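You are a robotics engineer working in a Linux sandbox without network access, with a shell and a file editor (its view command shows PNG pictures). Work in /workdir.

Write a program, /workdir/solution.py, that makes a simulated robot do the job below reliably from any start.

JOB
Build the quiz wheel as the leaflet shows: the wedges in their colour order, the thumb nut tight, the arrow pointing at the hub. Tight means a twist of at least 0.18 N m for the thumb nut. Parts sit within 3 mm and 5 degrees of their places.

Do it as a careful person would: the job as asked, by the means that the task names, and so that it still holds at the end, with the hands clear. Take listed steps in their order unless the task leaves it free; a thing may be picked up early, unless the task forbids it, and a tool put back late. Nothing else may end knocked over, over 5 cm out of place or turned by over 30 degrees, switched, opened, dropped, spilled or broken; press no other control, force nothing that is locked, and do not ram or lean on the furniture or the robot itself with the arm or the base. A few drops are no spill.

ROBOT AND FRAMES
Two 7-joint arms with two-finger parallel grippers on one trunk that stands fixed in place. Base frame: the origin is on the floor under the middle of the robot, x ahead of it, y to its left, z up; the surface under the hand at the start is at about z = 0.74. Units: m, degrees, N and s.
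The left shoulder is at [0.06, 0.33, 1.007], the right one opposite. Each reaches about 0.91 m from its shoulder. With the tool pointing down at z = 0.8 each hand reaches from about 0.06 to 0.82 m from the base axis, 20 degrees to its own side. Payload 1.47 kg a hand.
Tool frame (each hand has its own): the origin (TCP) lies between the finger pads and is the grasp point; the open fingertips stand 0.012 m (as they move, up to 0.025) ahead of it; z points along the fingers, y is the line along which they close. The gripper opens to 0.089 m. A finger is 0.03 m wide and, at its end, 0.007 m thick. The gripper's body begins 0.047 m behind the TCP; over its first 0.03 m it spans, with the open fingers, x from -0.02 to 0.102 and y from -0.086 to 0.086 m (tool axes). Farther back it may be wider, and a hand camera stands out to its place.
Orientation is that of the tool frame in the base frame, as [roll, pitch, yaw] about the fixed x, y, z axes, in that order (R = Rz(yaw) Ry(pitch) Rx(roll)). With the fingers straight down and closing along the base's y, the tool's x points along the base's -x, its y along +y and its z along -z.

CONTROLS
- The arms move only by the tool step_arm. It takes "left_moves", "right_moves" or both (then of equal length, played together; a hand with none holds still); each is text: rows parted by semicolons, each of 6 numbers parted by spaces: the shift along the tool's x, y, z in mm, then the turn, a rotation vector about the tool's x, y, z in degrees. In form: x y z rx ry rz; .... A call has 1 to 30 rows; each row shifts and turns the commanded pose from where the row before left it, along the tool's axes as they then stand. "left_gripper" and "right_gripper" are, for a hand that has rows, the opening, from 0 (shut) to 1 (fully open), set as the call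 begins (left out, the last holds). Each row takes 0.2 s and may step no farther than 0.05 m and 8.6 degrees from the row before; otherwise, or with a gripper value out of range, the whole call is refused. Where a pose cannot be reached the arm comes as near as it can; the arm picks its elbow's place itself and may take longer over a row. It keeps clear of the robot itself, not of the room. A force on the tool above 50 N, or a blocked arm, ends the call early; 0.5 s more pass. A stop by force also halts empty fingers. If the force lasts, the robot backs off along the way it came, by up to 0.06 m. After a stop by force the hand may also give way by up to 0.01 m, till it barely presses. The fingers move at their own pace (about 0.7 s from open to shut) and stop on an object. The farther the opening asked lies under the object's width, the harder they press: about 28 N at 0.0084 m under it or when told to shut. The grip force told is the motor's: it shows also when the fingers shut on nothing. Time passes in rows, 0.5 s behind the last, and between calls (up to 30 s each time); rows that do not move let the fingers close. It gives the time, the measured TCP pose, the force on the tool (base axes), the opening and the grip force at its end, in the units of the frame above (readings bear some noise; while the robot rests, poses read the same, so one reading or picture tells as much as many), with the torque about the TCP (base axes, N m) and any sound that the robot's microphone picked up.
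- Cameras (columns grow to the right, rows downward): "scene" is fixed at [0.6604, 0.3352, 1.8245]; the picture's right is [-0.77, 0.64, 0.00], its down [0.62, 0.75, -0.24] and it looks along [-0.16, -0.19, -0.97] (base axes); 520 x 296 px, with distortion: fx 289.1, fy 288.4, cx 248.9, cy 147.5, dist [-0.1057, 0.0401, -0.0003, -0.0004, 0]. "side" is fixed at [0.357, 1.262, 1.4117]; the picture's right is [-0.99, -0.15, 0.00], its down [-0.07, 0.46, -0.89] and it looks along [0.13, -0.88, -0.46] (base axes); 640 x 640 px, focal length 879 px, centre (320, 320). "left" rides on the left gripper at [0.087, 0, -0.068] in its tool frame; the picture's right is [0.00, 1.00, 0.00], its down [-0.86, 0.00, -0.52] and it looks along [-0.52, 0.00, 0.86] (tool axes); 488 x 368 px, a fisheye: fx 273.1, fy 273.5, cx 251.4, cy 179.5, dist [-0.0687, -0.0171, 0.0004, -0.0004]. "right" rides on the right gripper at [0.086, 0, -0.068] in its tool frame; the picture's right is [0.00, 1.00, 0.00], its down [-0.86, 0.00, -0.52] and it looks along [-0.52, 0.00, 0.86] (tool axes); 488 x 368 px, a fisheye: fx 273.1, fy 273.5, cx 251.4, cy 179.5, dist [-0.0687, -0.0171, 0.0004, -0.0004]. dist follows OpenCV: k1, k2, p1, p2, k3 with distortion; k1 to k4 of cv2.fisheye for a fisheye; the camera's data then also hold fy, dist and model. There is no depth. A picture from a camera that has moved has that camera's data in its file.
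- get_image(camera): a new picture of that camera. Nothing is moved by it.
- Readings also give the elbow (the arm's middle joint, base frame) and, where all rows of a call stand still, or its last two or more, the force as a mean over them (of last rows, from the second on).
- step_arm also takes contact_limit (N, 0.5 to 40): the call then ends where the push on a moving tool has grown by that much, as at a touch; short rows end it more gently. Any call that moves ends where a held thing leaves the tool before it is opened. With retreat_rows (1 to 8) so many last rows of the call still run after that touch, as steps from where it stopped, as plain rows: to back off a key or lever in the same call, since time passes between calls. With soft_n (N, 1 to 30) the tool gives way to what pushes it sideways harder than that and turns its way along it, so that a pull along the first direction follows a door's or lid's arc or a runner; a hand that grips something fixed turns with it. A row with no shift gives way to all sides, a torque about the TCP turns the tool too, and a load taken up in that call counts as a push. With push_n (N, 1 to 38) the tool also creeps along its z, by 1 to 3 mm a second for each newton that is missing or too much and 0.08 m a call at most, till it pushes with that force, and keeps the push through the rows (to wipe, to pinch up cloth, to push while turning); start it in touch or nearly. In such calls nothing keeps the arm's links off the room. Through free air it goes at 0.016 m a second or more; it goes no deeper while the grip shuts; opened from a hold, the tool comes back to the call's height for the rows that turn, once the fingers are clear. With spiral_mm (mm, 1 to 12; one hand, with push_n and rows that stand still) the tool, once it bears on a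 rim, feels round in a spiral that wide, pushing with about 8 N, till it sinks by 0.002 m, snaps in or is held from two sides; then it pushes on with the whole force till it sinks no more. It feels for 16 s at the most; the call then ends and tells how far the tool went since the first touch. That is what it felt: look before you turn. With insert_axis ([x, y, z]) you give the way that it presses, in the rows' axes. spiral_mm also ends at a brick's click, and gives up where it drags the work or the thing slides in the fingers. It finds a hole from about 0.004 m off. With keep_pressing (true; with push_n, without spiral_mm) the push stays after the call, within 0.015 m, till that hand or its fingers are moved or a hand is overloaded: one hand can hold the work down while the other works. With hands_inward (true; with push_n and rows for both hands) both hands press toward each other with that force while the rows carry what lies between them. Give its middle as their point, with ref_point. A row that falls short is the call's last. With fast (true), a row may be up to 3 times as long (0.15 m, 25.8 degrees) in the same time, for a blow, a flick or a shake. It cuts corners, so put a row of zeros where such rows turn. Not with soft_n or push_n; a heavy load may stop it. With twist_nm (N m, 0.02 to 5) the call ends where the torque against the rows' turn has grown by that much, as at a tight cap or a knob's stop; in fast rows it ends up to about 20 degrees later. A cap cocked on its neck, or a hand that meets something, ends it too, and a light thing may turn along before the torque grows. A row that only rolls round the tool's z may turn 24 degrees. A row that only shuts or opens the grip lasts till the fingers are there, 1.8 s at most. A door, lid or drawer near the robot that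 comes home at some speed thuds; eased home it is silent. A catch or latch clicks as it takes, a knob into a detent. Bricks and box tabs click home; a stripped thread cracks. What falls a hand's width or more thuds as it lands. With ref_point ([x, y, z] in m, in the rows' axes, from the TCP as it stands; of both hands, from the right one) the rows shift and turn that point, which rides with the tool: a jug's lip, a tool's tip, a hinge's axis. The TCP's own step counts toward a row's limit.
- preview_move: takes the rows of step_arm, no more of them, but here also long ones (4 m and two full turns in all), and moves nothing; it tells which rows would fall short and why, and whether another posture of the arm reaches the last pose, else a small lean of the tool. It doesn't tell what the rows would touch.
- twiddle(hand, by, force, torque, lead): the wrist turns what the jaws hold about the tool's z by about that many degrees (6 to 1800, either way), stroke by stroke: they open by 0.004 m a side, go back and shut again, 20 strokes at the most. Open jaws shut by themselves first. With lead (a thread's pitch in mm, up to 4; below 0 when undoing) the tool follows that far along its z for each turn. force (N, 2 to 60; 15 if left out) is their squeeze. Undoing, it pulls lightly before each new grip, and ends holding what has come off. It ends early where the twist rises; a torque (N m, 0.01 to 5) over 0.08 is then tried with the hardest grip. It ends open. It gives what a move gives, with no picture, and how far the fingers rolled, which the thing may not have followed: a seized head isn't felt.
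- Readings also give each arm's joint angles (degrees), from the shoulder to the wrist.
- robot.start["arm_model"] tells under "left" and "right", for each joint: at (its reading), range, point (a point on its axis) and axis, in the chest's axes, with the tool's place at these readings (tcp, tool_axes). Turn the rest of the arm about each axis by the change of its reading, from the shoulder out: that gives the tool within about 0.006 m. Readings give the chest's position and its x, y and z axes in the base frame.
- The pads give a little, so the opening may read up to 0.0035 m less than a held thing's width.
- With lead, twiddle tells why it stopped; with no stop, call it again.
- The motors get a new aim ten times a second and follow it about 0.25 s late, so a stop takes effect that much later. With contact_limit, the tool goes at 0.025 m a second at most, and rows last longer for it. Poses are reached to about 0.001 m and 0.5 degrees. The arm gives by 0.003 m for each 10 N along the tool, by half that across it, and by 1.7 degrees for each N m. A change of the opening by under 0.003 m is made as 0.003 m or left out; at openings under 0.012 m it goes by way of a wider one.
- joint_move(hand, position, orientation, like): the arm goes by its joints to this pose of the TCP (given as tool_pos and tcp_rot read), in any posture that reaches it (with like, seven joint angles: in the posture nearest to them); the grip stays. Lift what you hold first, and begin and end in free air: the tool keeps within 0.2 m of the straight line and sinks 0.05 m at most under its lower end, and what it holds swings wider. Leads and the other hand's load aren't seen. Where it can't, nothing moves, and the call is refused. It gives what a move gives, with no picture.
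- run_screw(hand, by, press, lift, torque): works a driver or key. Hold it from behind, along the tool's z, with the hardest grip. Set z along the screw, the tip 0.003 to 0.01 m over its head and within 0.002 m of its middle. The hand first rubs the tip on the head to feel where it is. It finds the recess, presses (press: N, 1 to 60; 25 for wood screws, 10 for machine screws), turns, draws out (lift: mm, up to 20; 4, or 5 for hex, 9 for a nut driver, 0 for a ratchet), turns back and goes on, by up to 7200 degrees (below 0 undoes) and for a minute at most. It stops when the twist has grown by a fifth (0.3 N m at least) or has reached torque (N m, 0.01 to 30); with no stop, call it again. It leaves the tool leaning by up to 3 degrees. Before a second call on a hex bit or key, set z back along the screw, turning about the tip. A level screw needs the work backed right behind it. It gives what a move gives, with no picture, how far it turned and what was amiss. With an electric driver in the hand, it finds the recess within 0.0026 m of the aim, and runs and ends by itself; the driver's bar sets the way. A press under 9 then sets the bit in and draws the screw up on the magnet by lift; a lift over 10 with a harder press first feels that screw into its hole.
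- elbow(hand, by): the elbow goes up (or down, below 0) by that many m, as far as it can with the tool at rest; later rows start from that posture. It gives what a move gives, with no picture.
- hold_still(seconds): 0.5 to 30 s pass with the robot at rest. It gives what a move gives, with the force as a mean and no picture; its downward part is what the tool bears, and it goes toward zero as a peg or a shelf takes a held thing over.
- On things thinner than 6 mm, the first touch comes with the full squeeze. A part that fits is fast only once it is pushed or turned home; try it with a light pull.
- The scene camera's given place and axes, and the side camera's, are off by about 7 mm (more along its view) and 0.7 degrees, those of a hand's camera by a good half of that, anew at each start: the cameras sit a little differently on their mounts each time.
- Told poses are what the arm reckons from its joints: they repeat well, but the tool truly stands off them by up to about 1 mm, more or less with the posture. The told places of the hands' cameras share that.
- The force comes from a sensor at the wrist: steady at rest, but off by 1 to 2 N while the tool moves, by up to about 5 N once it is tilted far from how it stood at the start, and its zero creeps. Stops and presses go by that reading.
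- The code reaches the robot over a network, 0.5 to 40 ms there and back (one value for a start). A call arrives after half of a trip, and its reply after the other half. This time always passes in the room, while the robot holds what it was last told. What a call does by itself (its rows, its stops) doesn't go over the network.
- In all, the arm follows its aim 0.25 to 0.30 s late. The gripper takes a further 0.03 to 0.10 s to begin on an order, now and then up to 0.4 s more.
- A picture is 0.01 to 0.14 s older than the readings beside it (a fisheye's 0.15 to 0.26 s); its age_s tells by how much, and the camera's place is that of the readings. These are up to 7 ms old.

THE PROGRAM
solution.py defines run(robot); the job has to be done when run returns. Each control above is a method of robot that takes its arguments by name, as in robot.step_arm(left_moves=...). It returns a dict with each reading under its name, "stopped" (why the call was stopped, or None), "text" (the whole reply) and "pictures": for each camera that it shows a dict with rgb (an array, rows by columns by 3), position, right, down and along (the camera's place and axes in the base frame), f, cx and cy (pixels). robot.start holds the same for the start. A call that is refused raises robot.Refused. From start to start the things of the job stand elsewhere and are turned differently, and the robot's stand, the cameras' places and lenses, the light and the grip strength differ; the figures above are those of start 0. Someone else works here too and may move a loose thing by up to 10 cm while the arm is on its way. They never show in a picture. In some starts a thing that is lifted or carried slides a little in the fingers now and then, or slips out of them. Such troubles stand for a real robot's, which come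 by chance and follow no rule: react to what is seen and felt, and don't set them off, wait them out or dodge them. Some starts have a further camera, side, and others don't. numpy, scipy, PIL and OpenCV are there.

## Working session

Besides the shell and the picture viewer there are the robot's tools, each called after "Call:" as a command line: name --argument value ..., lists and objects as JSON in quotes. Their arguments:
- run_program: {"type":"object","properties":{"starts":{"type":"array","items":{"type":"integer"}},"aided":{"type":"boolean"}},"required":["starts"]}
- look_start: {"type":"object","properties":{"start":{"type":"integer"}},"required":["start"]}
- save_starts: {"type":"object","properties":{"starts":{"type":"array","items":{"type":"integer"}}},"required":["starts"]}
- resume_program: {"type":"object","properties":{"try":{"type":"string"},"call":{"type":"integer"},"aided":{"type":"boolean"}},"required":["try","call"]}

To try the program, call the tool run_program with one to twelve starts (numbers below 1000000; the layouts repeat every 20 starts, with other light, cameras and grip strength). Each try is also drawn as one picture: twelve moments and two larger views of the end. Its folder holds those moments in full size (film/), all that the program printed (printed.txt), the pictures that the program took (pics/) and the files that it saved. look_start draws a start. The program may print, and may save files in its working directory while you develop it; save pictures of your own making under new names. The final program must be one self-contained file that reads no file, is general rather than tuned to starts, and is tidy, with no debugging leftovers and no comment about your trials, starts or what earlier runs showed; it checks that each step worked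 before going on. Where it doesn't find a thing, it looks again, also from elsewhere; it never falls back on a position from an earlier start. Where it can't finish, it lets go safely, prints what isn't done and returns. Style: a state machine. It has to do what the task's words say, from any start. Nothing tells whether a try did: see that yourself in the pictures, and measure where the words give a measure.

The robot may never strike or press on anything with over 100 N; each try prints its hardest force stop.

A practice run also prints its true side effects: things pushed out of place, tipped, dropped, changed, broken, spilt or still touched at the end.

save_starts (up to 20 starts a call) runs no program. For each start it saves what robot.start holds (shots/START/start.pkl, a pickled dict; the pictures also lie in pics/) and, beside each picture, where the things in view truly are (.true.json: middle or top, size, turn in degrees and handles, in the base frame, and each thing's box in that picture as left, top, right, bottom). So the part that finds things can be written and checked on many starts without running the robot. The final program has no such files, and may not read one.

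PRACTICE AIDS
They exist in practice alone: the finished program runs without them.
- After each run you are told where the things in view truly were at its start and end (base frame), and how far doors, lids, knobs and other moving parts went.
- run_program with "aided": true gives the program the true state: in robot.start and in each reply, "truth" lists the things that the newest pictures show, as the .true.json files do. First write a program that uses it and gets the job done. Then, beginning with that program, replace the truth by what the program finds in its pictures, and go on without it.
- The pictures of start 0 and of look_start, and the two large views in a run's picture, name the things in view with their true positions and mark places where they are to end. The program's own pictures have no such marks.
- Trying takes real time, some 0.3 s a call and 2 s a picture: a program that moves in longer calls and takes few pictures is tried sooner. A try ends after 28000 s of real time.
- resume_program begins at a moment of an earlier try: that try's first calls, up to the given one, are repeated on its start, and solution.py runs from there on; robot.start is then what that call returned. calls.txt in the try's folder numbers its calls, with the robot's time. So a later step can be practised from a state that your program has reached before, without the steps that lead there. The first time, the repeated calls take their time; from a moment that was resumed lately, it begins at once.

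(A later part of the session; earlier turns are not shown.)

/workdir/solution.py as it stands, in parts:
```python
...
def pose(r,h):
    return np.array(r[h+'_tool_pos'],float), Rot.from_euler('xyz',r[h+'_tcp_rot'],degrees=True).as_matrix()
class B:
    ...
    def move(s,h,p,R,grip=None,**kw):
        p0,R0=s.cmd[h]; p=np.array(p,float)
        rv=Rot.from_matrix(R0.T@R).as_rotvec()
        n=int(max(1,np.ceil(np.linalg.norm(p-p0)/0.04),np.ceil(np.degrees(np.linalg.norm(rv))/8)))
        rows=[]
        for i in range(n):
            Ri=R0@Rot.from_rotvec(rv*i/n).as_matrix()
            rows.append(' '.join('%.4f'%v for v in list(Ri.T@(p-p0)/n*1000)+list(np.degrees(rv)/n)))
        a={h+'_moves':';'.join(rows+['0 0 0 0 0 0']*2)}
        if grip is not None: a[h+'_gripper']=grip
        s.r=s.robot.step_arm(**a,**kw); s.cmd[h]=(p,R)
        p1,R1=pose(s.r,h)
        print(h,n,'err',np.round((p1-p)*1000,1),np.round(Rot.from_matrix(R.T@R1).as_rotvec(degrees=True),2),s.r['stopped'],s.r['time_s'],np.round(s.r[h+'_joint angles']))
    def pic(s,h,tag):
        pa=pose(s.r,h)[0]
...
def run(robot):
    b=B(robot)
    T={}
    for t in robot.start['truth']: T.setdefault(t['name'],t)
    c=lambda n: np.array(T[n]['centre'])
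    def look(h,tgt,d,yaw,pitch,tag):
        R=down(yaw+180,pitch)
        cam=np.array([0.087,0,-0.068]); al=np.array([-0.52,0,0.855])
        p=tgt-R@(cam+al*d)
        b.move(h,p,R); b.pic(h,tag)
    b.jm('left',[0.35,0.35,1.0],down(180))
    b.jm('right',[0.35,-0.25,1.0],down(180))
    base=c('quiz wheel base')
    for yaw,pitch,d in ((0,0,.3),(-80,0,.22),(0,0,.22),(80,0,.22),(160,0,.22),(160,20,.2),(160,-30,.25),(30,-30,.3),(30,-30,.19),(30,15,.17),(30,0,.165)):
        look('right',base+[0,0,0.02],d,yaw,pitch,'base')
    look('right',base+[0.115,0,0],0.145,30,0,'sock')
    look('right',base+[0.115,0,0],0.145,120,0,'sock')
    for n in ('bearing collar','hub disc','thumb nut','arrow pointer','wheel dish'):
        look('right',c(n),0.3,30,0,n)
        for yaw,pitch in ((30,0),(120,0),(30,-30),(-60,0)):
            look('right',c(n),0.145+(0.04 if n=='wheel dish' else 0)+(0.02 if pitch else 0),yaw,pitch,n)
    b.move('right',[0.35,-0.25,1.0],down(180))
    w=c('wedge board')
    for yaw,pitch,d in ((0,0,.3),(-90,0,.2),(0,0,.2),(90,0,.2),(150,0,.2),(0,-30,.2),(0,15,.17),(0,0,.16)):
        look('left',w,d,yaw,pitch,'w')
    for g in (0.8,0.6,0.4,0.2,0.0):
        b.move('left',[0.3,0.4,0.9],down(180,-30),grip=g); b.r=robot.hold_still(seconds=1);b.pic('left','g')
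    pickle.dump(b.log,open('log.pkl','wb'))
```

Call:
run_program --starts '[13]' --aided true

```text
start 13: the program ran to its end; ended at 203 s after 161 calls; force stops 0; side effects: none; picture: runs/004_start13/film.png
truly, at the start (base frame, m): quiz wheel base middle [0.415, 0.048, 0.782], turned -90.0 degrees; bearing collar middle [0.304, -0.109, 0.758], turned -116.0 degrees; wheel dish middle [0.459, -0.245, 0.767], turned 88.0 degrees; blue wedge middle [0.517, 0.317, 0.761], turned -84.0 degrees; yellow wedge middle [0.5, 0.2, 0.761], turned 163.0 degrees; red wedge middle [0.293, 0.242, 0.761], turned -101.0 degrees; green wedge middle [0.298, 0.342, 0.761], turned -87.0 degrees; blue wedge middle [0.395, 0.337, 0.761], turned -102.0 degrees; yellow wedge middle [0.391, 0.237, 0.761], turned -95.0 degrees; red wedge middle [0.458, 0.496, 0.759], turned -92.0 degrees; green wedge middle [0.296, 0.472, 0.761], turned 13.0 degrees; hub disc middle [0.303, -0.199, 0.756], turned 88.0 degrees; arrow pointer middle [0.429, -0.091, 0.753], turned 175.0 degrees; thumb nut middle [0.317, -0.26, 0.76], turned 141.0 degrees; wedge board middle [0.396, 0.337, 0.744], turned -93.0 degrees; wheel parts board middle [0.419, -0.244, 0.758], turned -92.0 degrees
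truly, at the end (base frame, m): quiz wheel base middle [0.415, 0.048, 0.782], turned -90.0 degrees; bearing collar middle [0.304, -0.109, 0.758], turned -116.0 degrees; wheel dish middle [0.459, -0.245, 0.767], turned 88.0 degrees; blue wedge middle [0.517, 0.317, 0.761], turned -84.0 degrees; yellow wedge middle [0.5, 0.2, 0.761], turned 163.0 degrees; red wedge middle [0.293, 0.242, 0.761], turned -101.0 degrees; green wedge middle [0.298, 0.342, 0.761], turned -87.0 degrees; blue wedge middle [0.395, 0.337, 0.761], turned -102.0 degrees; yellow wedge middle [0.391, 0.237, 0.761], turned -95.0 degrees; red wedge middle [0.458, 0.496, 0.759], turned -92.0 degrees; green wedge middle [0.296, 0.472, 0.761], turned 13.0 degrees; hub disc middle [0.303, -0.199, 0.756], turned 88.0 degrees; arrow pointer middle [0.429, -0.091, 0.753], turned 175.0 degrees; thumb nut middle [0.317, -0.26, 0.76], turned 141.0 degrees; wedge board middle [0.396, 0.337, 0.744], turned -93.0 degrees; quiz wheel leaflet middle [0.788, 0.108, 0.873], turned -87.0 degrees
.]
  pic arrow pointer [ 0.  -0.1  0.1]
right 12 err [115.5 -35.9  -8.7] [ -0.18  -0.14 -51.3 ] None 133.1 [  6.  25.  19. 115. -12.  42.  41.]
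  pic arrow pointer [ 0.1  0.1 -0.1]
right 12 err [180.4  87.8  -8.4] [  0.18   0.14 -51.2 ] None 137.5 [  3.  49.  31.  54. -22.  83. -54.]
  pic wheel dish [-0.1 -0.1  0. ]
right 3 err [223.6  58.6  -8.7] [  0.09   0.19 -51.3 ] None 140.1 [ -8.  46.  32.  76. -25.  65. -55.]
  pic wheel dish [0.  0.  0.1]
right 12 err [226.3  47.6  -8.8] [-5.00e-02  1.40e-01 -5.13e+01] None 144.5 [ -18.   49.   46.   79.  -36.   67. -139.]
  pic wheel dish [0.  0.  0.1]
right 12 err [175.9  84.2  -7.4] [-27.37   1.3  -52.52] None 148.8 [ 24.  76.  14.  20. -37. 100. -62.]
  pic wheel dish [-0.2  0.1 -0.3]
right 12 err [231.7 117.2 -14.5] [ -30.09  -10.53 -135.3 ] None 150.7 [ 22.  74.  13.  21. -32. 100. -52.]
  pic wheel dish [-0.2  0.4  0. ]
right 8 err [ 345.3  114.6 -156.6] [-17.55 -20.31 -77.34] None 152.5 [ 22.  74.  13.  21. -32. 100. -52.]
left 4 err [ 0.3 -0.1  0. ] [ 0.1 -0.  -0.2] None 154.3 [ -3. -10.   2. 134.   0.  56.  -1.]
  pic w [-0.2  0.   0. ]
left 12 err [0.1 0.1 0.5] [-0.1 -0.1 -0. ] None 158.7 [  8. -14.  -7. 154.  -3.  41. -86.]
  pic w [0.1 0.  0.1]
left 12 err [-0.2  0.2  0.5] [ 0.2 -0.  -0.1] None 163.0 [ -4. -11.   2. 151.   0.  40.  -1.]
  pic w [0.1 0.  0. ]
left 12 err [ 0.  -0.3  0.4] [ 0.1  0.1 -0.1] None 167.4 [-15. -14.  11. 154.   4.  41.  83.]
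  pic w [0. 0. 0.]
left 8 err [ 0.5 -0.2  0.4] [-0.1  0.2 -0.2] None 171.0 [-22. -18.  21. 156.   9.  41. 140.]
  pic w [-0.1  0.   0. ]
left 19 err [-0.4  0.2  0.7] [ 0.05 -0.1  -0.09] None 176.8 [-15.  23.  16. 112.  -6.  76.   4.]
  pic w [-0.1  0.1  0.1]
left 6 err [-0.1 -0.7 -0.2] [ 0.17 -0.1   0.1 ] None 179.9 [-10. -21.  13. 171.  15.  15. -12.]
  pic w [0.1 0.1 0.2]
left 2 err [ 0.2 -0.4  0. ] [-0.2 -0.   0.1] None 182.3 [-19. -10.  18. 156.   6.  33.  -6.]
  pic w [-0.1  0.   0. ]
left 4 err [ 0.2 -0.2 -0.3] [-0.05 -0.    0.09] None 185.1 [-24. -13.  12. 141.  -4.  81. -11.]
  pic g [0. 0. 0.]
left 1 err [ 0.2 -0.2 -0.3] [-0.05 -0.    0.09] None 189.0 [-24. -13.  12. 141.  -4.  81. -11.]
  pic g [0. 0. 0.]
left 1 err [ 0.2 -0.2 -0.3] [-0.05 -0.    0.09] None 193.1 [-24. -13.  12. 141.  -4.  81. -11.]
  pic g [0. 0. 0.]
left 1 err [ 0.2 -0.2 -0.3] [-0.05 -0.    0.09] None 196.9 [-24. -13.  12. 141.  -4.  81. -11.]
  pic g [0. 0. 0.]
left 1 err [ 0.2 -0.2 -0.3] [-0.05 -0.    0.09] None 200.8 [-24. -13.  12. 141.  -4.  81. -11.]
  pic g [0. 0. 0.]
```

```bash
cd /workdir; grep -v '  pic' runs/004_start13/printed.txt | head -32 | cut -c1-140
```

```text
jm [ -4. -37.  -0. 144.  -0.  73.  -4.] [-3.7, -37.3, -0.2, 144.2, -0.2, 73.0, -3.6] 4.1 None [0.35, 0.3503, 0.9996]
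jm [ 15. -35.   0. 143.   0.  72.  15.] [14.3, -35.1, 1.0, 142.9, 0.7, 72.2, 14.9] 7.8 None [0.3497, -0.2495, 0.9999]
right 9 err [ 0.1  0.2 -0.3] [ 0.1 -0.  -0.1] None 10.5 [26. 19. 19. 90. -6. 72. 46.]
right 10 err [ 0.5 -0.2  0.3] [-0.1 -0.   0.1] None 14.5 [ 33.   9.  12. 114.  -2.  58. 126.]
right 10 err [-0.2 -0.2  0.4] [-0.  -0.1 -0.1] None 18.5 [ 27.  16.  19. 105.  -6.  60.  49.]
right 11 err [-0.1  0.1  0.1] [-0.1  0.1  0.1] None 22.7 [ 22.  18.  30. 104. -10.  60. -24.]
right 11 err [-0.1  0.  -0.1] [-0.1 -0.1  0.3] None 26.8 [  11.   13.   41.  113.  -10.   58. -103.]
right 3 err [ 0.2 -0.3  0.1] [-0.1 -0.1 -0. ] None 29.4 [   4.   27.   40.   99.    1.   69. -118.]
right 7 err [-0.   0.1 -0. ] [ 0.2 -0.   0. ] None 32.8 [ 31.  11.  42. 120. -43.  62. -63.]
right 17 err [-93.6 -16.4  -9.4] [-25.43   0.15 -44.38] None 36.8 [ 51.  68.  19.  19. -31. 121. -28.]
right 3 err [-25.3 -64.1  -9.5] [-25.48   0.15 -44.47] None 39.5 [ 25.  39.  33.  84. -32.  92. -17.]
right 6 err [  29.3 -101.1   -9.2] [ 13.19   0.23 -49.24] None 42.7 [-12.  -0.  45. 138.  21.  33. -65.]
right 2 err [ 16.7 -92.1  -9.8] [  0.23   0.   -51.1 ] None 45.1 [ -5.  10.  44. 126.  -9.  47. -37.]
right 3 err [-18.6  -8.2  -9.6] [  0.23   0.   -51.1 ] None 47.7 [  7.  35.  38. 101. -26.  53. -25.]
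right 12 err [-21.5   6.3  -9.8] [-9.00e-02  4.00e-02 -5.11e+01] None 52.0 [  -2.   45.   53.   95.  -40.   60. -108.]
right 12 err [130.  -85.7 -10.4] [ -0.23   0.23 -51.4 ] None 56.4 [-30.   2.  51. 121.  -2.  58. -59.]
right 4 err [ 187.9 -125.   -10.6] [  0.23   0.   -51.3 ] None 59.2 [-34.  13.  46. 136. -16.  36. -58.]
right 12 err [ 186.  -111.    -9.5] [ -0.09  -0.19 -51.  ] None 63.6 [ -47.   22.   60.  132.  -31.   40. -136.]
right 12 err [ 154.9 -102.1  -10. ] [-25.5    0.   -44.17] None 68.0 [ -4.  28.  36. 113. -40.  72. -27.]
right 12 err [ 175.2 -127.8  -10. ] [-1.40e-01 -5.00e-02 -5.13e+01] None 72.3 [-15.   9.  28. 137.  -8.  35.  28.]
right 12 err [201.1 -52.5  -9.7] [-5.00e-02  1.40e-01 -5.14e+01] None 76.7 [-25.  13.  41. 109. -10.  61. -62.]
right 4 err [259.2 -91.6  -9.7] [-5.00e-02  1.40e-01 -5.14e+01] None 79.5 [-28.  22.  33. 122. -18.  40. -65.]
right 12 err [256.6 -78.1  -9.6] [-9.00e-02  4.00e-02 -5.12e+01] None 83.8 [ -42.   31.   49.  118.  -32.   46. -144.]
right 12 err [225.8 -69.  -10. ] [-25.65  -0.   -44.43] None 88.2 [ -2.  32.  25. 104. -42.  70. -37.]
right 12 err [246.4 -94.9  -9.6] [ 1.40e-01  5.00e-02 -5.14e+01] None 92.6 [-14.  18.  20. 124. -10.  38.  21.]
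right 12 err [244.6 -18.9  -9.3] [ 4.00e-02  9.00e-02 -5.15e+01] None 97.0 [-20.  24.  34.  95. -14.  66. -64.]
right 4 err [302.5 -57.6  -9.7] [ 4.00e-02  9.00e-02 -5.14e+01] None 99.8 [-27.  31.  30. 108. -20.  46. -67.]
right 12 err [299.9 -43.5  -9.6] [ -0.    0.  -51.3] None 104.1 [ -38.   39.   46.  104.  -35.   53. -147.]
right 12 err [269.1 -34.5  -9.3] [-25.82  -0.15 -44.39] None 108.5 [ -1.  39.  21.  92. -42.  73. -43.]
right 12 err [288.6 -60.4  -8.7] [-1.40e-01 -5.00e-02 -5.14e+01] None 112.9 [-14.  26.  17. 111. -11.  44.  18.]
right 12 err [71.2  5.8 -8.7] [  0.19  -0.09 -51.2 ] None 117.2 [ -2.  26.  38.  94. -17.  66. -41.]
right 4 err [128.6 -33.6  -8.3] [ -0.    0.  -51.3] None 120.0 [-10.  29.  35. 114. -23.  44. -43.]
```

```bash
cd /workdir
python3 - <<'E'
s=open('/workdir/solution.py').read()
s=s.replace("        p1,R1=pose(s.r,h)\n","        p1,R1=pose(s.r,h)\n        if np.linalg.norm(p1-p)>0.003 or Rot.from_matrix(R.T@R1).magnitude()>0.03: s.cmd[h]=(p1,R1); print(s.r['text'][:200], s.r['text'][-300:])\n")
s=s.replace("(160,-30,.25),(30,-30,.3),(30,-30,.19),(30,15,.17),(30,0,.165)","(160,-30,.25),(120,-50,.17),(120,0,.165),(30,15,.17),(30,0,.165)")
s=s.replace("((30,0),(120,0),(30,-30),(-60,0))","((30,0),(120,0),(120,-30),(30,0),(-60,0),(-60,-30))")
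s=s.replace("0.145+(0.04 if n=='wheel dish' else 0)","0.165+(0.02 if n=='wheel dish' else 0)")
s=s.replace("    for g in (0.8,0.6,0.4,0.2,0.0):","    for g in (0.5,0.0):")
open('/workdir/solution.py','w').write(s)
E
```

```text
(no output)
```

Call:
run_program --starts '[6]' --aided true

```text
start 6: the program ran to its end; ended at 230 s after 179 calls; force stops 0; side effects: none; picture: runs/005_start6/film.png
truly, at the start (base frame, m): quiz wheel base middle [0.503, -0.003, 0.782], turned -93.0 degrees; bearing collar middle [0.4, -0.132, 0.753], turned 66.0 degrees; wheel dish middle [0.55, -0.292, 0.767], turned 90.0 degrees; blue wedge middle [0.6, 0.278, 0.761], turned -96.0 degrees; yellow wedge middle [0.593, 0.179, 0.761], turned -95.0 degrees; red wedge middle [0.357, 0.2, 0.761], turned 176.0 degrees; green wedge middle [0.405, 0.293, 0.761], turned -89.0 degrees; blue wedge middle [0.502, 0.286, 0.761], turned -104.0 degrees; yellow wedge middle [0.495, 0.186, 0.761], turned -97.0 degrees; red wedge middle [0.516, 0.424, 0.761], turned -133.0 degrees; green wedge middle [0.395, 0.433, 0.761], turned -150.0 degrees; hub disc middle [0.392, -0.252, 0.756], turned 90.0 degrees; arrow pointer middle [0.36, -0.453, 0.754], turned 69.0 degrees; thumb nut middle [0.392, -0.322, 0.76], turned 90.0 degrees; wheel parts board middle [0.51, -0.292, 0.758], turned -90.0 degrees; wedge board middle [0.503, 0.285, 0.744], turned -94.0 degrees
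truly, at the end (base frame, m): quiz wheel base middle [0.503, -0.003, 0.782], turned -93.0 degrees; bearing collar middle [0.4, -0.132, 0.753], turned 66.0 degrees; wheel dish middle [0.55, -0.292, 0.767], turned 90.0 degrees; blue wedge middle [0.6, 0.278, 0.761], turned -96.0 degrees; yellow wedge middle [0.593, 0.179, 0.761], turned -95.0 degrees; red wedge middle [0.357, 0.2, 0.761], turned 176.0 degrees; green wedge middle [0.405, 0.293, 0.761], turned -89.0 degrees; blue wedge middle [0.502, 0.286, 0.761], turned -104.0 degrees; yellow wedge middle [0.495, 0.186, 0.761], turned -97.0 degrees; red wedge middle [0.516, 0.424, 0.761], turned -133.0 degrees; green wedge middle [0.395, 0.433, 0.761], turned -150.0 degrees; hub disc middle [0.392, -0.252, 0.756], turned 90.0 degrees; arrow pointer middle [0.36, -0.453, 0.754], turned 69.0 degrees; thumb nut middle [0.392, -0.322, 0.76], turned 90.0 degrees; wedge board middle [0.503, 0.285, 0.744], turned -94.0 degrees; wheel parts board middle [0.51, -0.292, 0.758], turned -90.0 degrees
7] [ 0.  -0.1  0. ] None 152.2 [  3. -15. -27. 157. -12.  37. -44.]
  pic arrow pointer [0.1 0.1 0.1]
right 12 err [-1.8 -1.2 -0.5] [ 0.  -0.1  0.1] None 156.7 [-10. -14. -13. 157.  -5.  36.  41.]
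  pic arrow pointer [0. 0. 0.]
right 4 err [-1.6 -1.6 -0.5] [-0.1   0.2   0.17] None 159.5 [-14.  15. -22. 124.  18.  72.  14.]
  pic arrow pointer [-0.1  0.1  0. ]
right 12 err [-2.  -1.3 -1.3] [ 0.1 -0.3  0.2] None 163.9 [  7.  17.   0.  98.  -0.  66. -22.]
  pic wheel dish [-0.1 -0.2  0.1]
right 3 err [-1.4 -1.5 -1.1] [ 0.1 -0.2  0.2] None 166.6 [  5.  14.  -0. 119.   0.  47. -25.]
  pic wheel dish [0.1 0.2 0.1]
right 12 err [-0.8 -1.2 -0.9] [ 0.2 -0.1 -0.2] None 171.0 [  -4.   12.   10.  122.   -3.   46. -113.]
  pic wheel dish [ 0.  -0.1 -0.1]
right 4 err [-1.6 -1.4 -1.4] [0.05 0.1  0.09] None 173.8 [ 13.   8.  10. 131. -45.  46. -63.]
  pic wheel dish [0.2 0.  0.2]
right 12 err [-1.2 -1.3 -1.2] [0.  0.  0.1] None 178.3 [  2.  14.   3. 120.  -1.  47. -24.]
  pic wheel dish [ 0.  -0.1  0. ]
right 12 err [-1.6 -1.2 -1.1] [ 0.1 -0.1 -0.1] None 182.7 [ 10.  13.  -7. 121.   2.  47.  62.]
  pic wheel dish [ 0.1  0.  -0.1]
right 4 err [-1.4 -1.3 -1. ] [ 0.15 -0.   -0.26] None 185.5 [-6. 33. -7. 91. 26. 79. 36.]
  pic wheel dish [-0.1 -0.1  0. ]
right 9 err [-1.1 -0.8 -1.4] [-0.2 -0.   0.2] None 189.4 [ 10. -35.   4. 143.   2.  72.  13.]
left 7 err [-0.1 -0.4 -0.1] [ 0.1 -0.  -0. ] None 191.7 [  1.  10.   5. 110.  -1.  60.   6.]
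  pic w [ 0.   0.4 -0.2]
left 12 err [-0.5  0.1  0.2] [-0.2 -0.1  0.1] None 196.2 [ -3.   6.  11. 131.  -2.  43. -81.]
  pic w [ 0.  -0.1  0.1]
left 12 err [ 0.1 -0.8  0.4] [ 0.2 -0.  -0. ] None 200.6 [  2.   8.   4. 128.  -1.  44.   7.]
  pic w [0. 0. 0.]
left 12 err [-0.1 -0.7  0.6] [0.2 0.1 0.2] None 205.0 [  6.   5.  -2. 132.   0.  43.  93.]
  pic w [0. 0. 0.]
left 8 err [-0.1 -0.1  0.5] [-0.   0.2 -0. ] None 208.7 [  9.   3.  -4. 135.   0.  42. 155.]
  pic w [0. 0. 0.]
left 19 err [-0.1 -0.6  0.3] [-0.3  -0.1  -0.17] None 214.5 [-4. 43. 11. 79. -4. 89.  8.]
  pic w [0.  0.1 0. ]
left 6 err [-0.4 -0.9  0.2] [ 0.17 -0.1   0.1 ] None 217.7 [ -9.   0.  15. 150.  -7.  14.  13.]
  pic w [0.1 0.  0. ]
left 2 err [-0.5 -0.8  0.5] [-0.2  0.1  0. ] None 220.1 [ -9.   9.  15. 134.  -4.  37.   8.]
  pic w [-0.1  0.   0. ]
left 7 err [-0.9 -0.9  0.5] [-0.05  0.2  -0.09] None 223.5 [-17. -13.   6. 141.  -4.  81. -10.]
  pic g [0. 0. 0.]
left 1 err [-0.5 -1.1  0.7] [-0.05  0.1  -0.09] None 227.7 [-17. -13.   6. 141.  -4.  81. -10.]
  pic g [0. 0. 0.]
```

```bash
cd /workdir; cat > t1.py <<'E'
import pickle, cv2, numpy as np
L=pickle.load(open('runs/005_start6/log.pkl','rb'))
for i,(tag,h,r,rr) in enumerate(L): print(i,tag,end='; ')
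def crop(i,cx=251,cy=180,w=80,z=3):
    im=L[i][2]['pictures'][L[i][1]]['rgb'][:,:,::-1]
    c=cv2.resize(im[cy-w:cy+w,cx-w:cx+w],None,fx=z,fy=z,interpolation=cv2.INTER_CUBIC)
    cv2.putText(c,str(i),(5,20),0,0.7,(255,0,255),2); return c
idx=[7,8,10,11,14,15,16,21,28,35,36,37]
ims=[crop(i) for i in idx]
cv2.imwrite('v/a.png',np.vstack([np.hstack(ims[i:i+4]) for i in range(0,len(ims),4)]))
E
python3 t1.py
```

```text
0 base; 1 base; 2 base; 3 base; 4 base; 5 base; 6 base; 7 base; 8 base; 9 base; 10 base; 11 sock; 12 sock; 13 bearing collar; 14 bearing collar; 15 bearing collar; 16 bearing collar; 17 bearing collar; 18 bearing collar; 19 bearing collar; 20 hub disc; 21 hub disc; 22 hub disc; 23 hub disc; 24 hub disc; 25 hub disc; 26 hub disc; 27 thumb nut; 28 thumb nut; 29 thumb nut; 30 thumb nut; 31 thumb nut; 32 thumb nut; 33 thumb nut; 34 arrow pointer; 35 arrow pointer; 36 arrow pointer; 37 arrow pointer; 38 arrow pointer; 39 arrow pointer; 40 arrow pointer; 41 wheel dish; 42 wheel dish; 43 wheel dish; 44 wheel dish; 45 wheel dish; 46 wheel dish; 47 wheel dish; 48 w; 49 w; 50 w; 51 w; 52 w; 53 w; 54 w; 55 w; 56 g; 57 g; 
```

View /workdir/v/a.png

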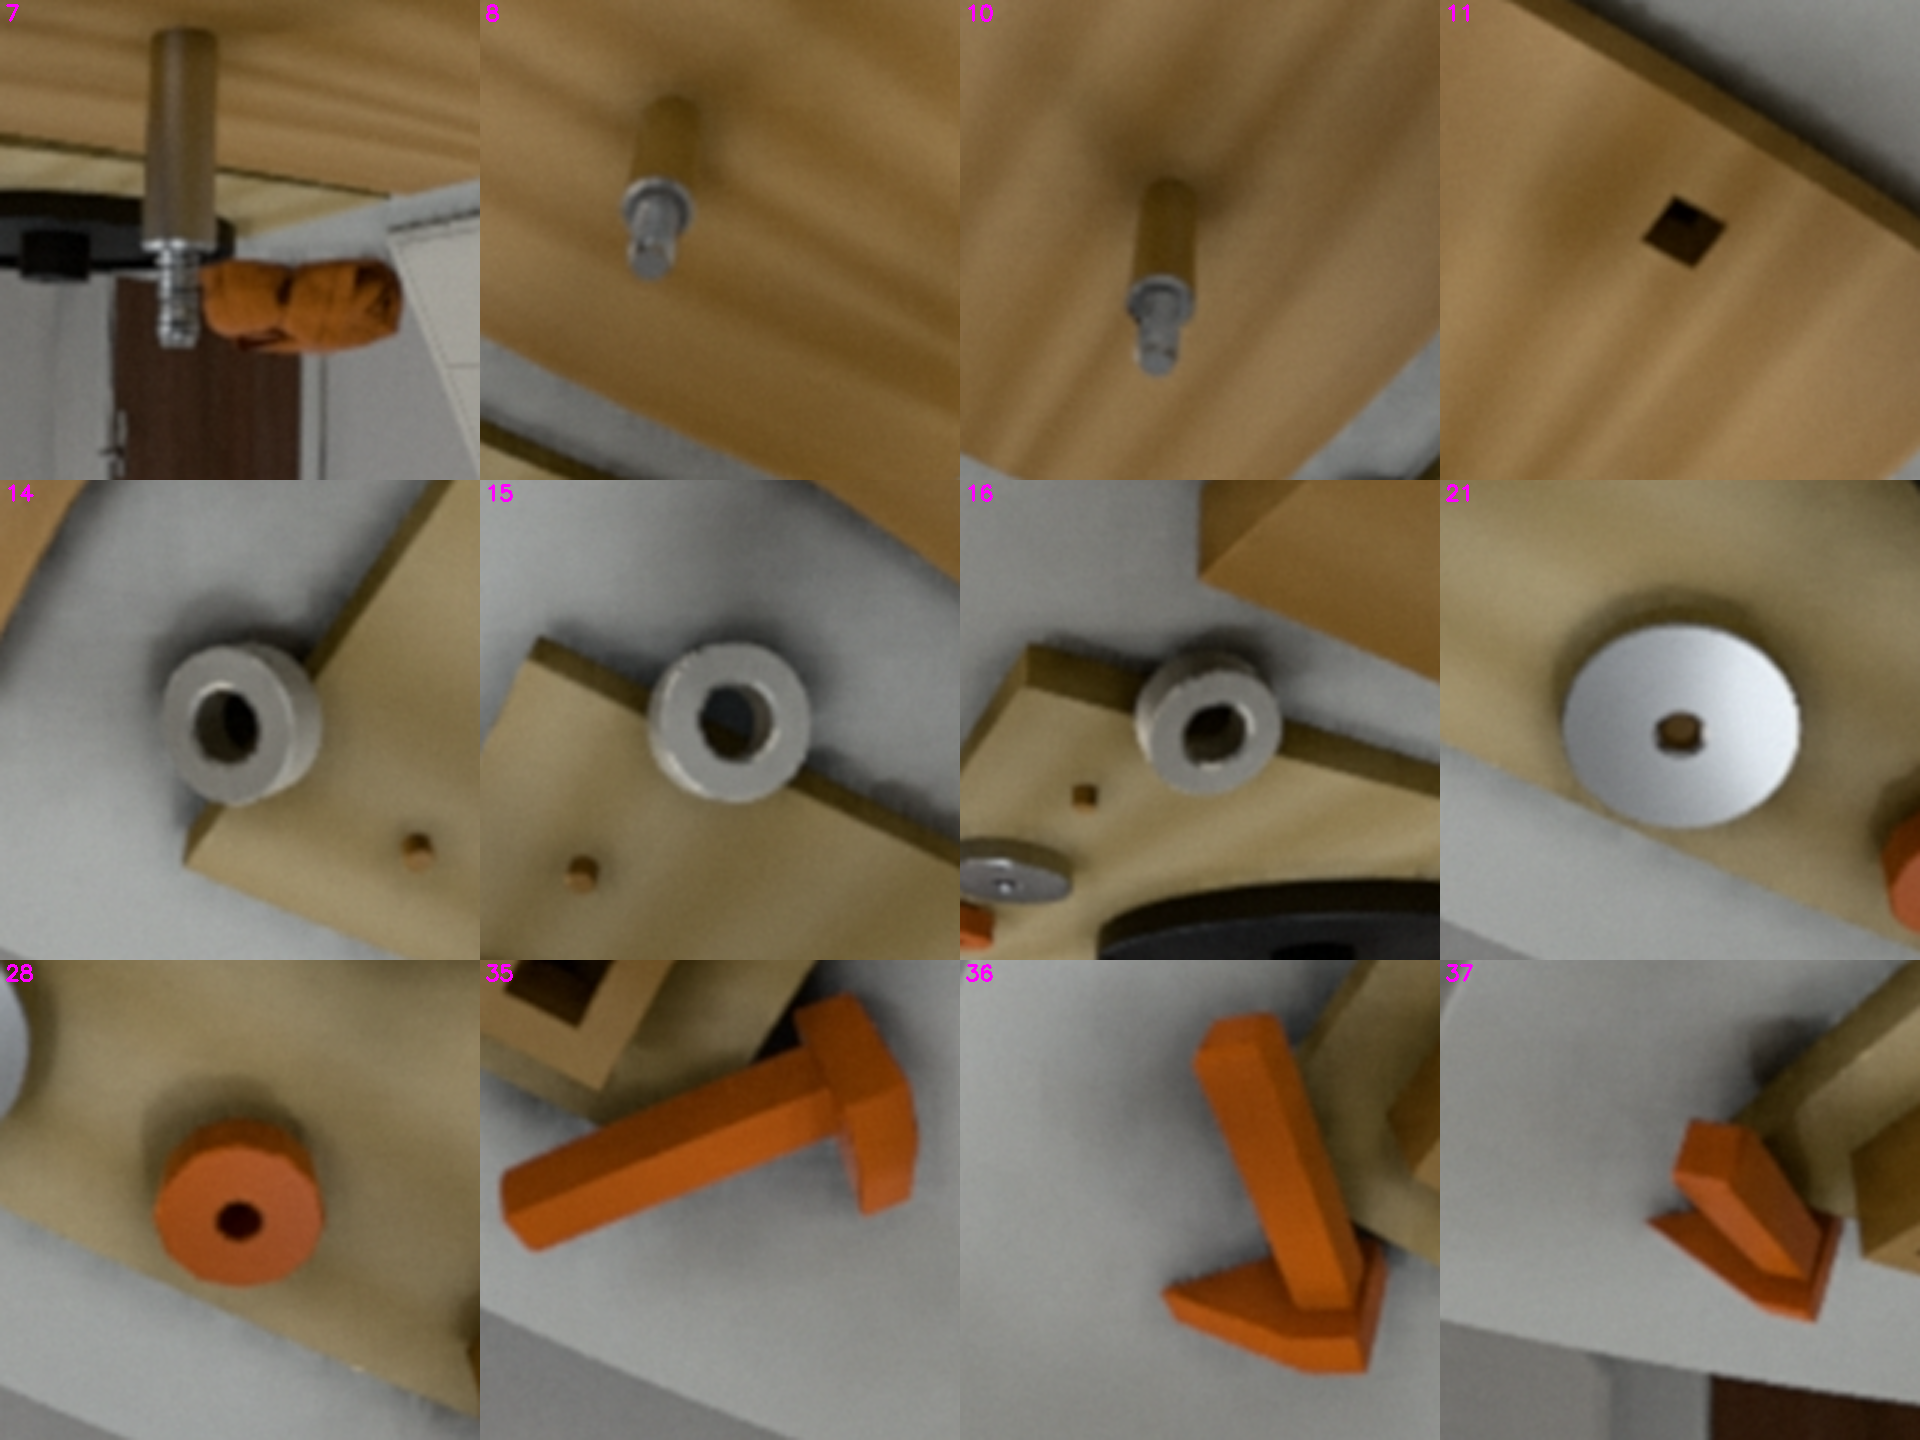

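```bash
cd /workdir; mkdir -p src; cat > src/a_geom.py <<'E'
import itertools

import cv2
import numpy as np
from scipy import ndimage
from scipy.spatial.transform import Rotation

X, Y, Z = np.eye(3)


# ---------------------------------------------------------------- geometry

def unit(v):
    return v / np.maximum(np.linalg.norm(v, axis=-1, keepdims=True), 1e-12)


def spin(vector):
    """Rotation matrix of a rotation vector in radians."""
    return cv2.Rodrigues(np.asarray(vector, float))[0]


def turn(axis, degrees):
    return spin(np.asarray(axis) * np.radians(degrees))


def spin_of(matrix):
    return Rotation.from_matrix(matrix).as_rotvec()


def align(a, b):
    """The least rotation that takes direction a to direction b."""
    normal = np.cross(a, b)
    if np.linalg.norm(normal) < 1e-9 and a @ b < 0:
        return turn(unit(np.cross(a, [0.36, 0.48, 0.8])), 180)
    return spin(unit(normal) * np.arctan2(np.linalg.norm(normal), a @ b))


def angle_between(a, b):
    return np.degrees(np.arctan2(np.linalg.norm(np.cross(a, b)), a @ b))


def heading(v):
    return np.degrees(np.arctan2(v[1], v[0]))


def along(degrees):
    return turn(Z, degrees)[:, 0]


def wrap(degrees, period=360):
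    return (degrees + period / 2) % period - period / 2


def flat_distance(a, b):
    return np.linalg.norm((np.asarray(a) - np.asarray(b))[..., :2], axis=-1)


class Pose:
    """A rigid placement: position p, and axes as the columns of R."""

    def __init__(self, p=(0, 0, 0), R=np.eye(3)):
        self.p = np.array(p, float)
        self.R = np.array(R, float)

    def __matmul__(self, other):
        return Pose(self.p + self.R @ other.p, self.R @ other.R)

    def __call__(self, points):
        return np.asarray(points) @ self.R.T + self.p

    def inverse(self):
        return Pose(-self.R.T @ self.p, self.R.T)

    def shifted(self, by):
        return Pose(self.p + by, self.R)

    def nudged(self, step):
        """Shifted by step[:3] and turned about its origin by step[3:], in the outer axes."""
        return Pose(self.p + step[:3], spin(step[3:6]) @ self.R)

    def toward(self, other, share):
        return Pose(self.p + share * (other.p - self.p),
                    self.R @ spin(share * spin_of(self.R.T @ other.R)))

    def gap(self, other):
        """Distance in metres and angle in degrees to another pose."""
        return (np.linalg.norm(self.p - other.p),
                np.degrees(np.linalg.norm(spin_of(self.R.T @ other.R))))

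    @property
    def yaw(self):
        return heading(self.R[:, 0])

    @property
    def tilt(self):
        return angle_between(self.R[:, 2], Z)


def circle(radius, count=48):
    angles = np.arange(count) * 2 * np.pi / count
    return radius * np.c_[np.cos(angles), np.sin(angles)]


def rectangle(x0, x1, y0, y1):
    return np.array([[x0, y0], [x1, y0], [x1, y1], [x0, y1]])


class Prism:
    """A convex outline (anticlockwise) drawn out along z, with sample points on its edges."""

    def __init__(self, outline, z0, z1, step=0.002, hole=False):
        outline = np.asarray(outline, float)
        n = len(outline)
        sides = np.roll(outline, -1, 0) - outline
        outward = unit(np.c_[sides[:, 1], -sides[:, 0], np.zeros(n)])
        self.hole = hole
        self.normals = np.vstack([outward, Z, -Z])
        self.offsets = np.r_[(outward[:, :2] * outline).sum(1), z1, -z0]
        self.corners = np.vstack([np.c_[outline, np.full(n, z)] for z in (z0, z1)])
        rows = []
        for i in range(n):
            j = (i + 1) % n
            low, high = self.corners[i], self.corners[n + i]
            for a, b, faces in ((high, self.corners[n + j], (i, n)),
                                (low, self.corners[j], (i, n + 1)),
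                                (low, high, (i, (i - 1) % n))):
                count = max(1, round(np.linalg.norm(b - a) / step))
                rows += [np.r_[a + (b - a) * (k + 0.5) / count, unit(b - a), faces]
                         for k in range(count)]
        rows = np.array(rows)
        self.points, self.tangents = rows[:, :3], rows[:, 3:6]
        self.faces = rows[:, 6:].astype(int)
        pair = self.normals[self.faces]
        self.bulge = unit(pair.sum(1))
        self.sharp = (pair[:, 0] * pair[:, 1]).sum(1) < 0.8
        self.on_top = self.faces[:, 1] == n
        self.on_bottom = self.faces[:, 1] == n + 1

    def entry(self, eye, points):
        """Where the rays from eye (0) through the points (1) enter; inf where they miss."""
        rate = (points - eye) @ self.normals.T
        rate[np.abs(rate) < 1e-12] = 1e-12
        t = (self.offsets - self.normals @ eye) / rate
        enter = np.where(rate < 0, t, 0).max(1)
        leave = np.where(rate > 0, t, np.inf).min(1)
        return np.where(enter < leave, enter, np.inf)

    def depth(self, points):
        """How far inside the points are; negative outside."""
        return (self.offsets - points @ self.normals.T).min(-1)
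E
cat > src/c_view.py <<'E'


# ---------------------------------------------------------------- pictures

class Camera:
    """What is learned about a hand camera: the error of its mount and its colour cast."""

    def __init__(self):
        self.error = np.zeros(6)
        self.gain = np.ones(3)


def finger_tip(width):
    """How far the fingertips stand ahead of the TCP at this opening."""
    return np.sqrt(0.055 ** 2 - (width / 2 - 0.009) ** 2) - 0.030


def finger_blocks(width):
    """The room that fingers and gripper body take up in the hand camera's picture."""
    inner, tip = width / 2, finger_tip(width)
    spans = [(0.0165, inner - 0.0005, inner + 0.009, tip + 0.0015),
             (0.0185, inner - 0.0005, inner + 0.018, tip - 0.019),
             (0.021, max(inner - 0.02, 0.0), inner + 0.04, tip - 0.048)]
    blocks = [Prism(rectangle(-x, x, *sorted((side * y0, side * y1))), -0.1, z, step=1)
              for x, y0, y1, z in spans for side in (-1, 1)]
    return blocks + [Prism(rectangle(-0.04, 0.04, -0.06, 0.06), -0.1, -0.046, step=1)]


class View:
    """One picture of a fisheye hand camera, with the hand's pose and opening."""

    def __init__(self, picture, camera, tool, width):
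        self.camera, self.tool = camera, tool
        self.raw = picture["rgb"].astype(np.float32)
        axes = np.c_[picture["right"], picture["down"], picture["along"]]
        self.told = Pose(picture["position"], Rotation.from_matrix(axes).as_matrix())
        self.focal = np.array([picture["f"], picture.get("fy", picture["f"])])
        self.centre = np.array([picture["cx"], picture["cy"]])
        self.dist = np.r_[np.asarray(picture["dist"], float)[3::-1], 1.0]
        self.fingers = finger_blocks(width)
        self.maps = {}

    @property
    def pose(self):
        return self.told @ Pose().nudged(self.camera.error)

    def project(self, points, pose=None):
        pose = pose or self.pose
        local = (np.asarray(points) - pose.p) @ pose.R
        radius = np.maximum(np.hypot(local[..., 0], local[..., 1]), 1e-9)
        theta = np.minimum(np.arctan2(radius, local[..., 2]), 1.5)
        bent = theta * np.polyval(self.dist, theta ** 2)
        return local[..., :2] * (bent / radius)[..., None] * self.focal + self.centre

    def rays(self, pixels):
        offset = (np.asarray(pixels, float) - self.centre) / self.focal
        table = np.linspace(0, 1.4, 400)
        theta = np.interp(np.linalg.norm(offset, axis=-1),
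                          table * np.polyval(self.dist, table ** 2), table)[..., None]
        return np.concatenate([unit(offset) * np.sin(theta), np.cos(theta)], -1) @ self.pose.R.T

    def on_plane(self, pixels, height):
        rays, eye = self.rays(pixels), self.pose.p
        return eye + rays * (height - eye[2]) / np.minimum(rays[..., 2:], -1e-3)

    def sees(self, points, margin=4):
        """Which points lie in the picture and are not behind the hand itself."""
        pixels = self.project(points)
        size = np.array(self.raw.shape[1::-1])
        good = ((pixels > margin) & (pixels < size - 1 - margin)).all(1)
        good &= np.linalg.norm((pixels - self.centre) / self.focal, axis=1) < 0.86
        to_tool = self.tool.inverse()
        eye, local = to_tool(self.pose.p), to_tool(points)
        for block in self.fingers:
            good &= block.entry(eye, local) > 1
        return good

    def map(self, name):
        """The white-balanced picture ("rgb"), or how much each pixel shows a named colour."""
        if name not in self.maps:
            if name == "rgb":
                self.maps[name] = self.raw * self.camera.gain.astype(np.float32)
            else:
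                self.maps[name] = colour_score(self.map("rgb"), name)
        return self.maps[name]

    def sample(self, name, pixels):
        image = self.map(name)
        pixels = np.asarray(pixels, np.float32)
        if pixels.size == 0:
            return np.zeros(pixels.shape[:-1] + image.shape[2:], np.float32)
        grid = pixels if pixels.ndim == 3 else pixels[None]
        values = cv2.remap(image, grid, None, cv2.INTER_LINEAR, borderMode=cv2.BORDER_REPLICATE)
        return values if pixels.ndim == 3 else values[0]
E
cat > t1.py <<'E'
import pickle, cv2, numpy as np, json
exec(open('src/a_geom.py').read()); exec(open('src/c_view.py').read())
np.set_printoptions(precision=2,suppress=True,linewidth=170)
# colour statistics over starts
from collections import defaultdict
S=defaultdict(list)
for s in range(20):
    d=pickle.load(open(f'shots/{s}/start.pkl','rb'))
    for h in ('left','right'):
        T=json.load(open(f'shots/{s}/pics/000_{h}.true.json'))['things']
        v=View(d['pictures'][h],Camera(),Pose(d[h+'_tool_pos'],Rotation.from_euler('xyz',d[h+'_tcp_rot'],degrees=True).as_matrix()),0.0887)
        im=v.raw; r,g,b=im[...,0],im[...,1],im[...,2]; mx=im.max(2); mn=im.min(2)
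        m=(mx>90)&(mx<250)&(mn>0.75*mx)
        w=np.median(im[m]/im[m].mean(1,keepdims=True),0); S['white'].append(np.r_[w,np.median(mx[m])])
        v.camera.gain=1/w
        for t in T:
            c=np.array(t['centre']); a=along(t['yaw']); n=along(t['yaw']+90)
            if 'wedge' in t['name'] and 'board' not in t['name']: P=c+n*0.022+a*0.018-Z*0.003
            elif 'nut' in t['name']: P=c+a*0.009+Z*0.008
            elif 'base' in t['name']: P=c+a*0.05-Z*0.017
            elif 'board' in t['name']: P=c*[1,1,0]+a*0.1+n*0.12+Z*0.75
            elif 'dish' in t['name']: P=c+a*0.06-Z*0.01
            else: continue
            if v.sees(P[None])[0]:
                col=v.sample('rgb',v.project(P[None]))[0]; S[t['name']].append(np.r_[col/col.max(),col.max()])
for k in S:
    print(k,len(S[k]),*np.percentile(S[k],[0,10,50,90,100],axis=0))
E
python3 t1.py
```

```text
white 40 [  0.99   0.99   0.92 141.  ] [  0.99   1.     0.94 150.  ] [  1.03   1.01   0.96 169.5 ] [  1.05   1.02   0.99 199.7 ] [  1.08   1.02   1.03 224.  ]
quiz wheel base 35 [ 1.    0.79  0.49 97.41] [  1.     0.79   0.53 149.75] [  1.     0.81   0.56 190.4 ] [  1.     0.84   0.65 228.14] [  1.     0.88   0.75 234.72]
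wheel dish 29 [ 0.82  0.87  0.84 15.59] [ 0.88  0.89  0.93 16.95] [ 0.93  0.98  1.   29.33] [ 0.99  1.    1.   45.29] [ 1.    1.    1.   50.77]
blue wedge 79 [ 0.1   0.36  1.   92.13] [  0.14   0.37   1.   111.69] [  0.19   0.4    1.   132.13] [  0.25   0.44   1.   167.55] [  0.47   0.61   1.   179.59]
yellow wedge 74 [  1.     0.77   0.02 150.63] [  1.     0.78   0.02 161.71] [  1.     0.79   0.06 192.82] [  1.     0.79   0.13 226.09] [  1.     0.84   0.29 243.62]
red wedge 71 [  1.     0.11   0.07 116.49] [  1.     0.14   0.12 134.2 ] [  1.     0.18   0.18 162.14] [  1.     0.27   0.29 195.11] [  1.     0.71   0.74 211.13]
green wedge 59 [ 0.15  1.    0.28 67.28] [ 0.22  1.    0.31 81.04] [  0.29   1.     0.39 105.29] [  0.43   1.     0.51 131.61] [  0.68   1.     0.75 170.44]
wheel parts board 20 [0.96 0.82 0.52 7.55] [ 1.    0.86  0.59 76.65] [  1.     0.88   0.63 155.33] [  1.     0.9    0.7  199.76] [  1.     1.     0.88 216.01]
wedge board 34 [  1.     0.75   0.03 136.53] [  1.     0.78   0.09 154.24] [  1.     0.83   0.36 181.41] [  1.     0.88   0.55 219.71] [  1.     0.91   0.71 246.39]
thumb nut 18 [  1.     0.47   0.08 146.51] [  1.     0.48   0.1  167.05] [  1.     0.52   0.21 178.99] [  1.     0.62   0.42 222.96] [  1.     0.83   0.57 243.79]
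```

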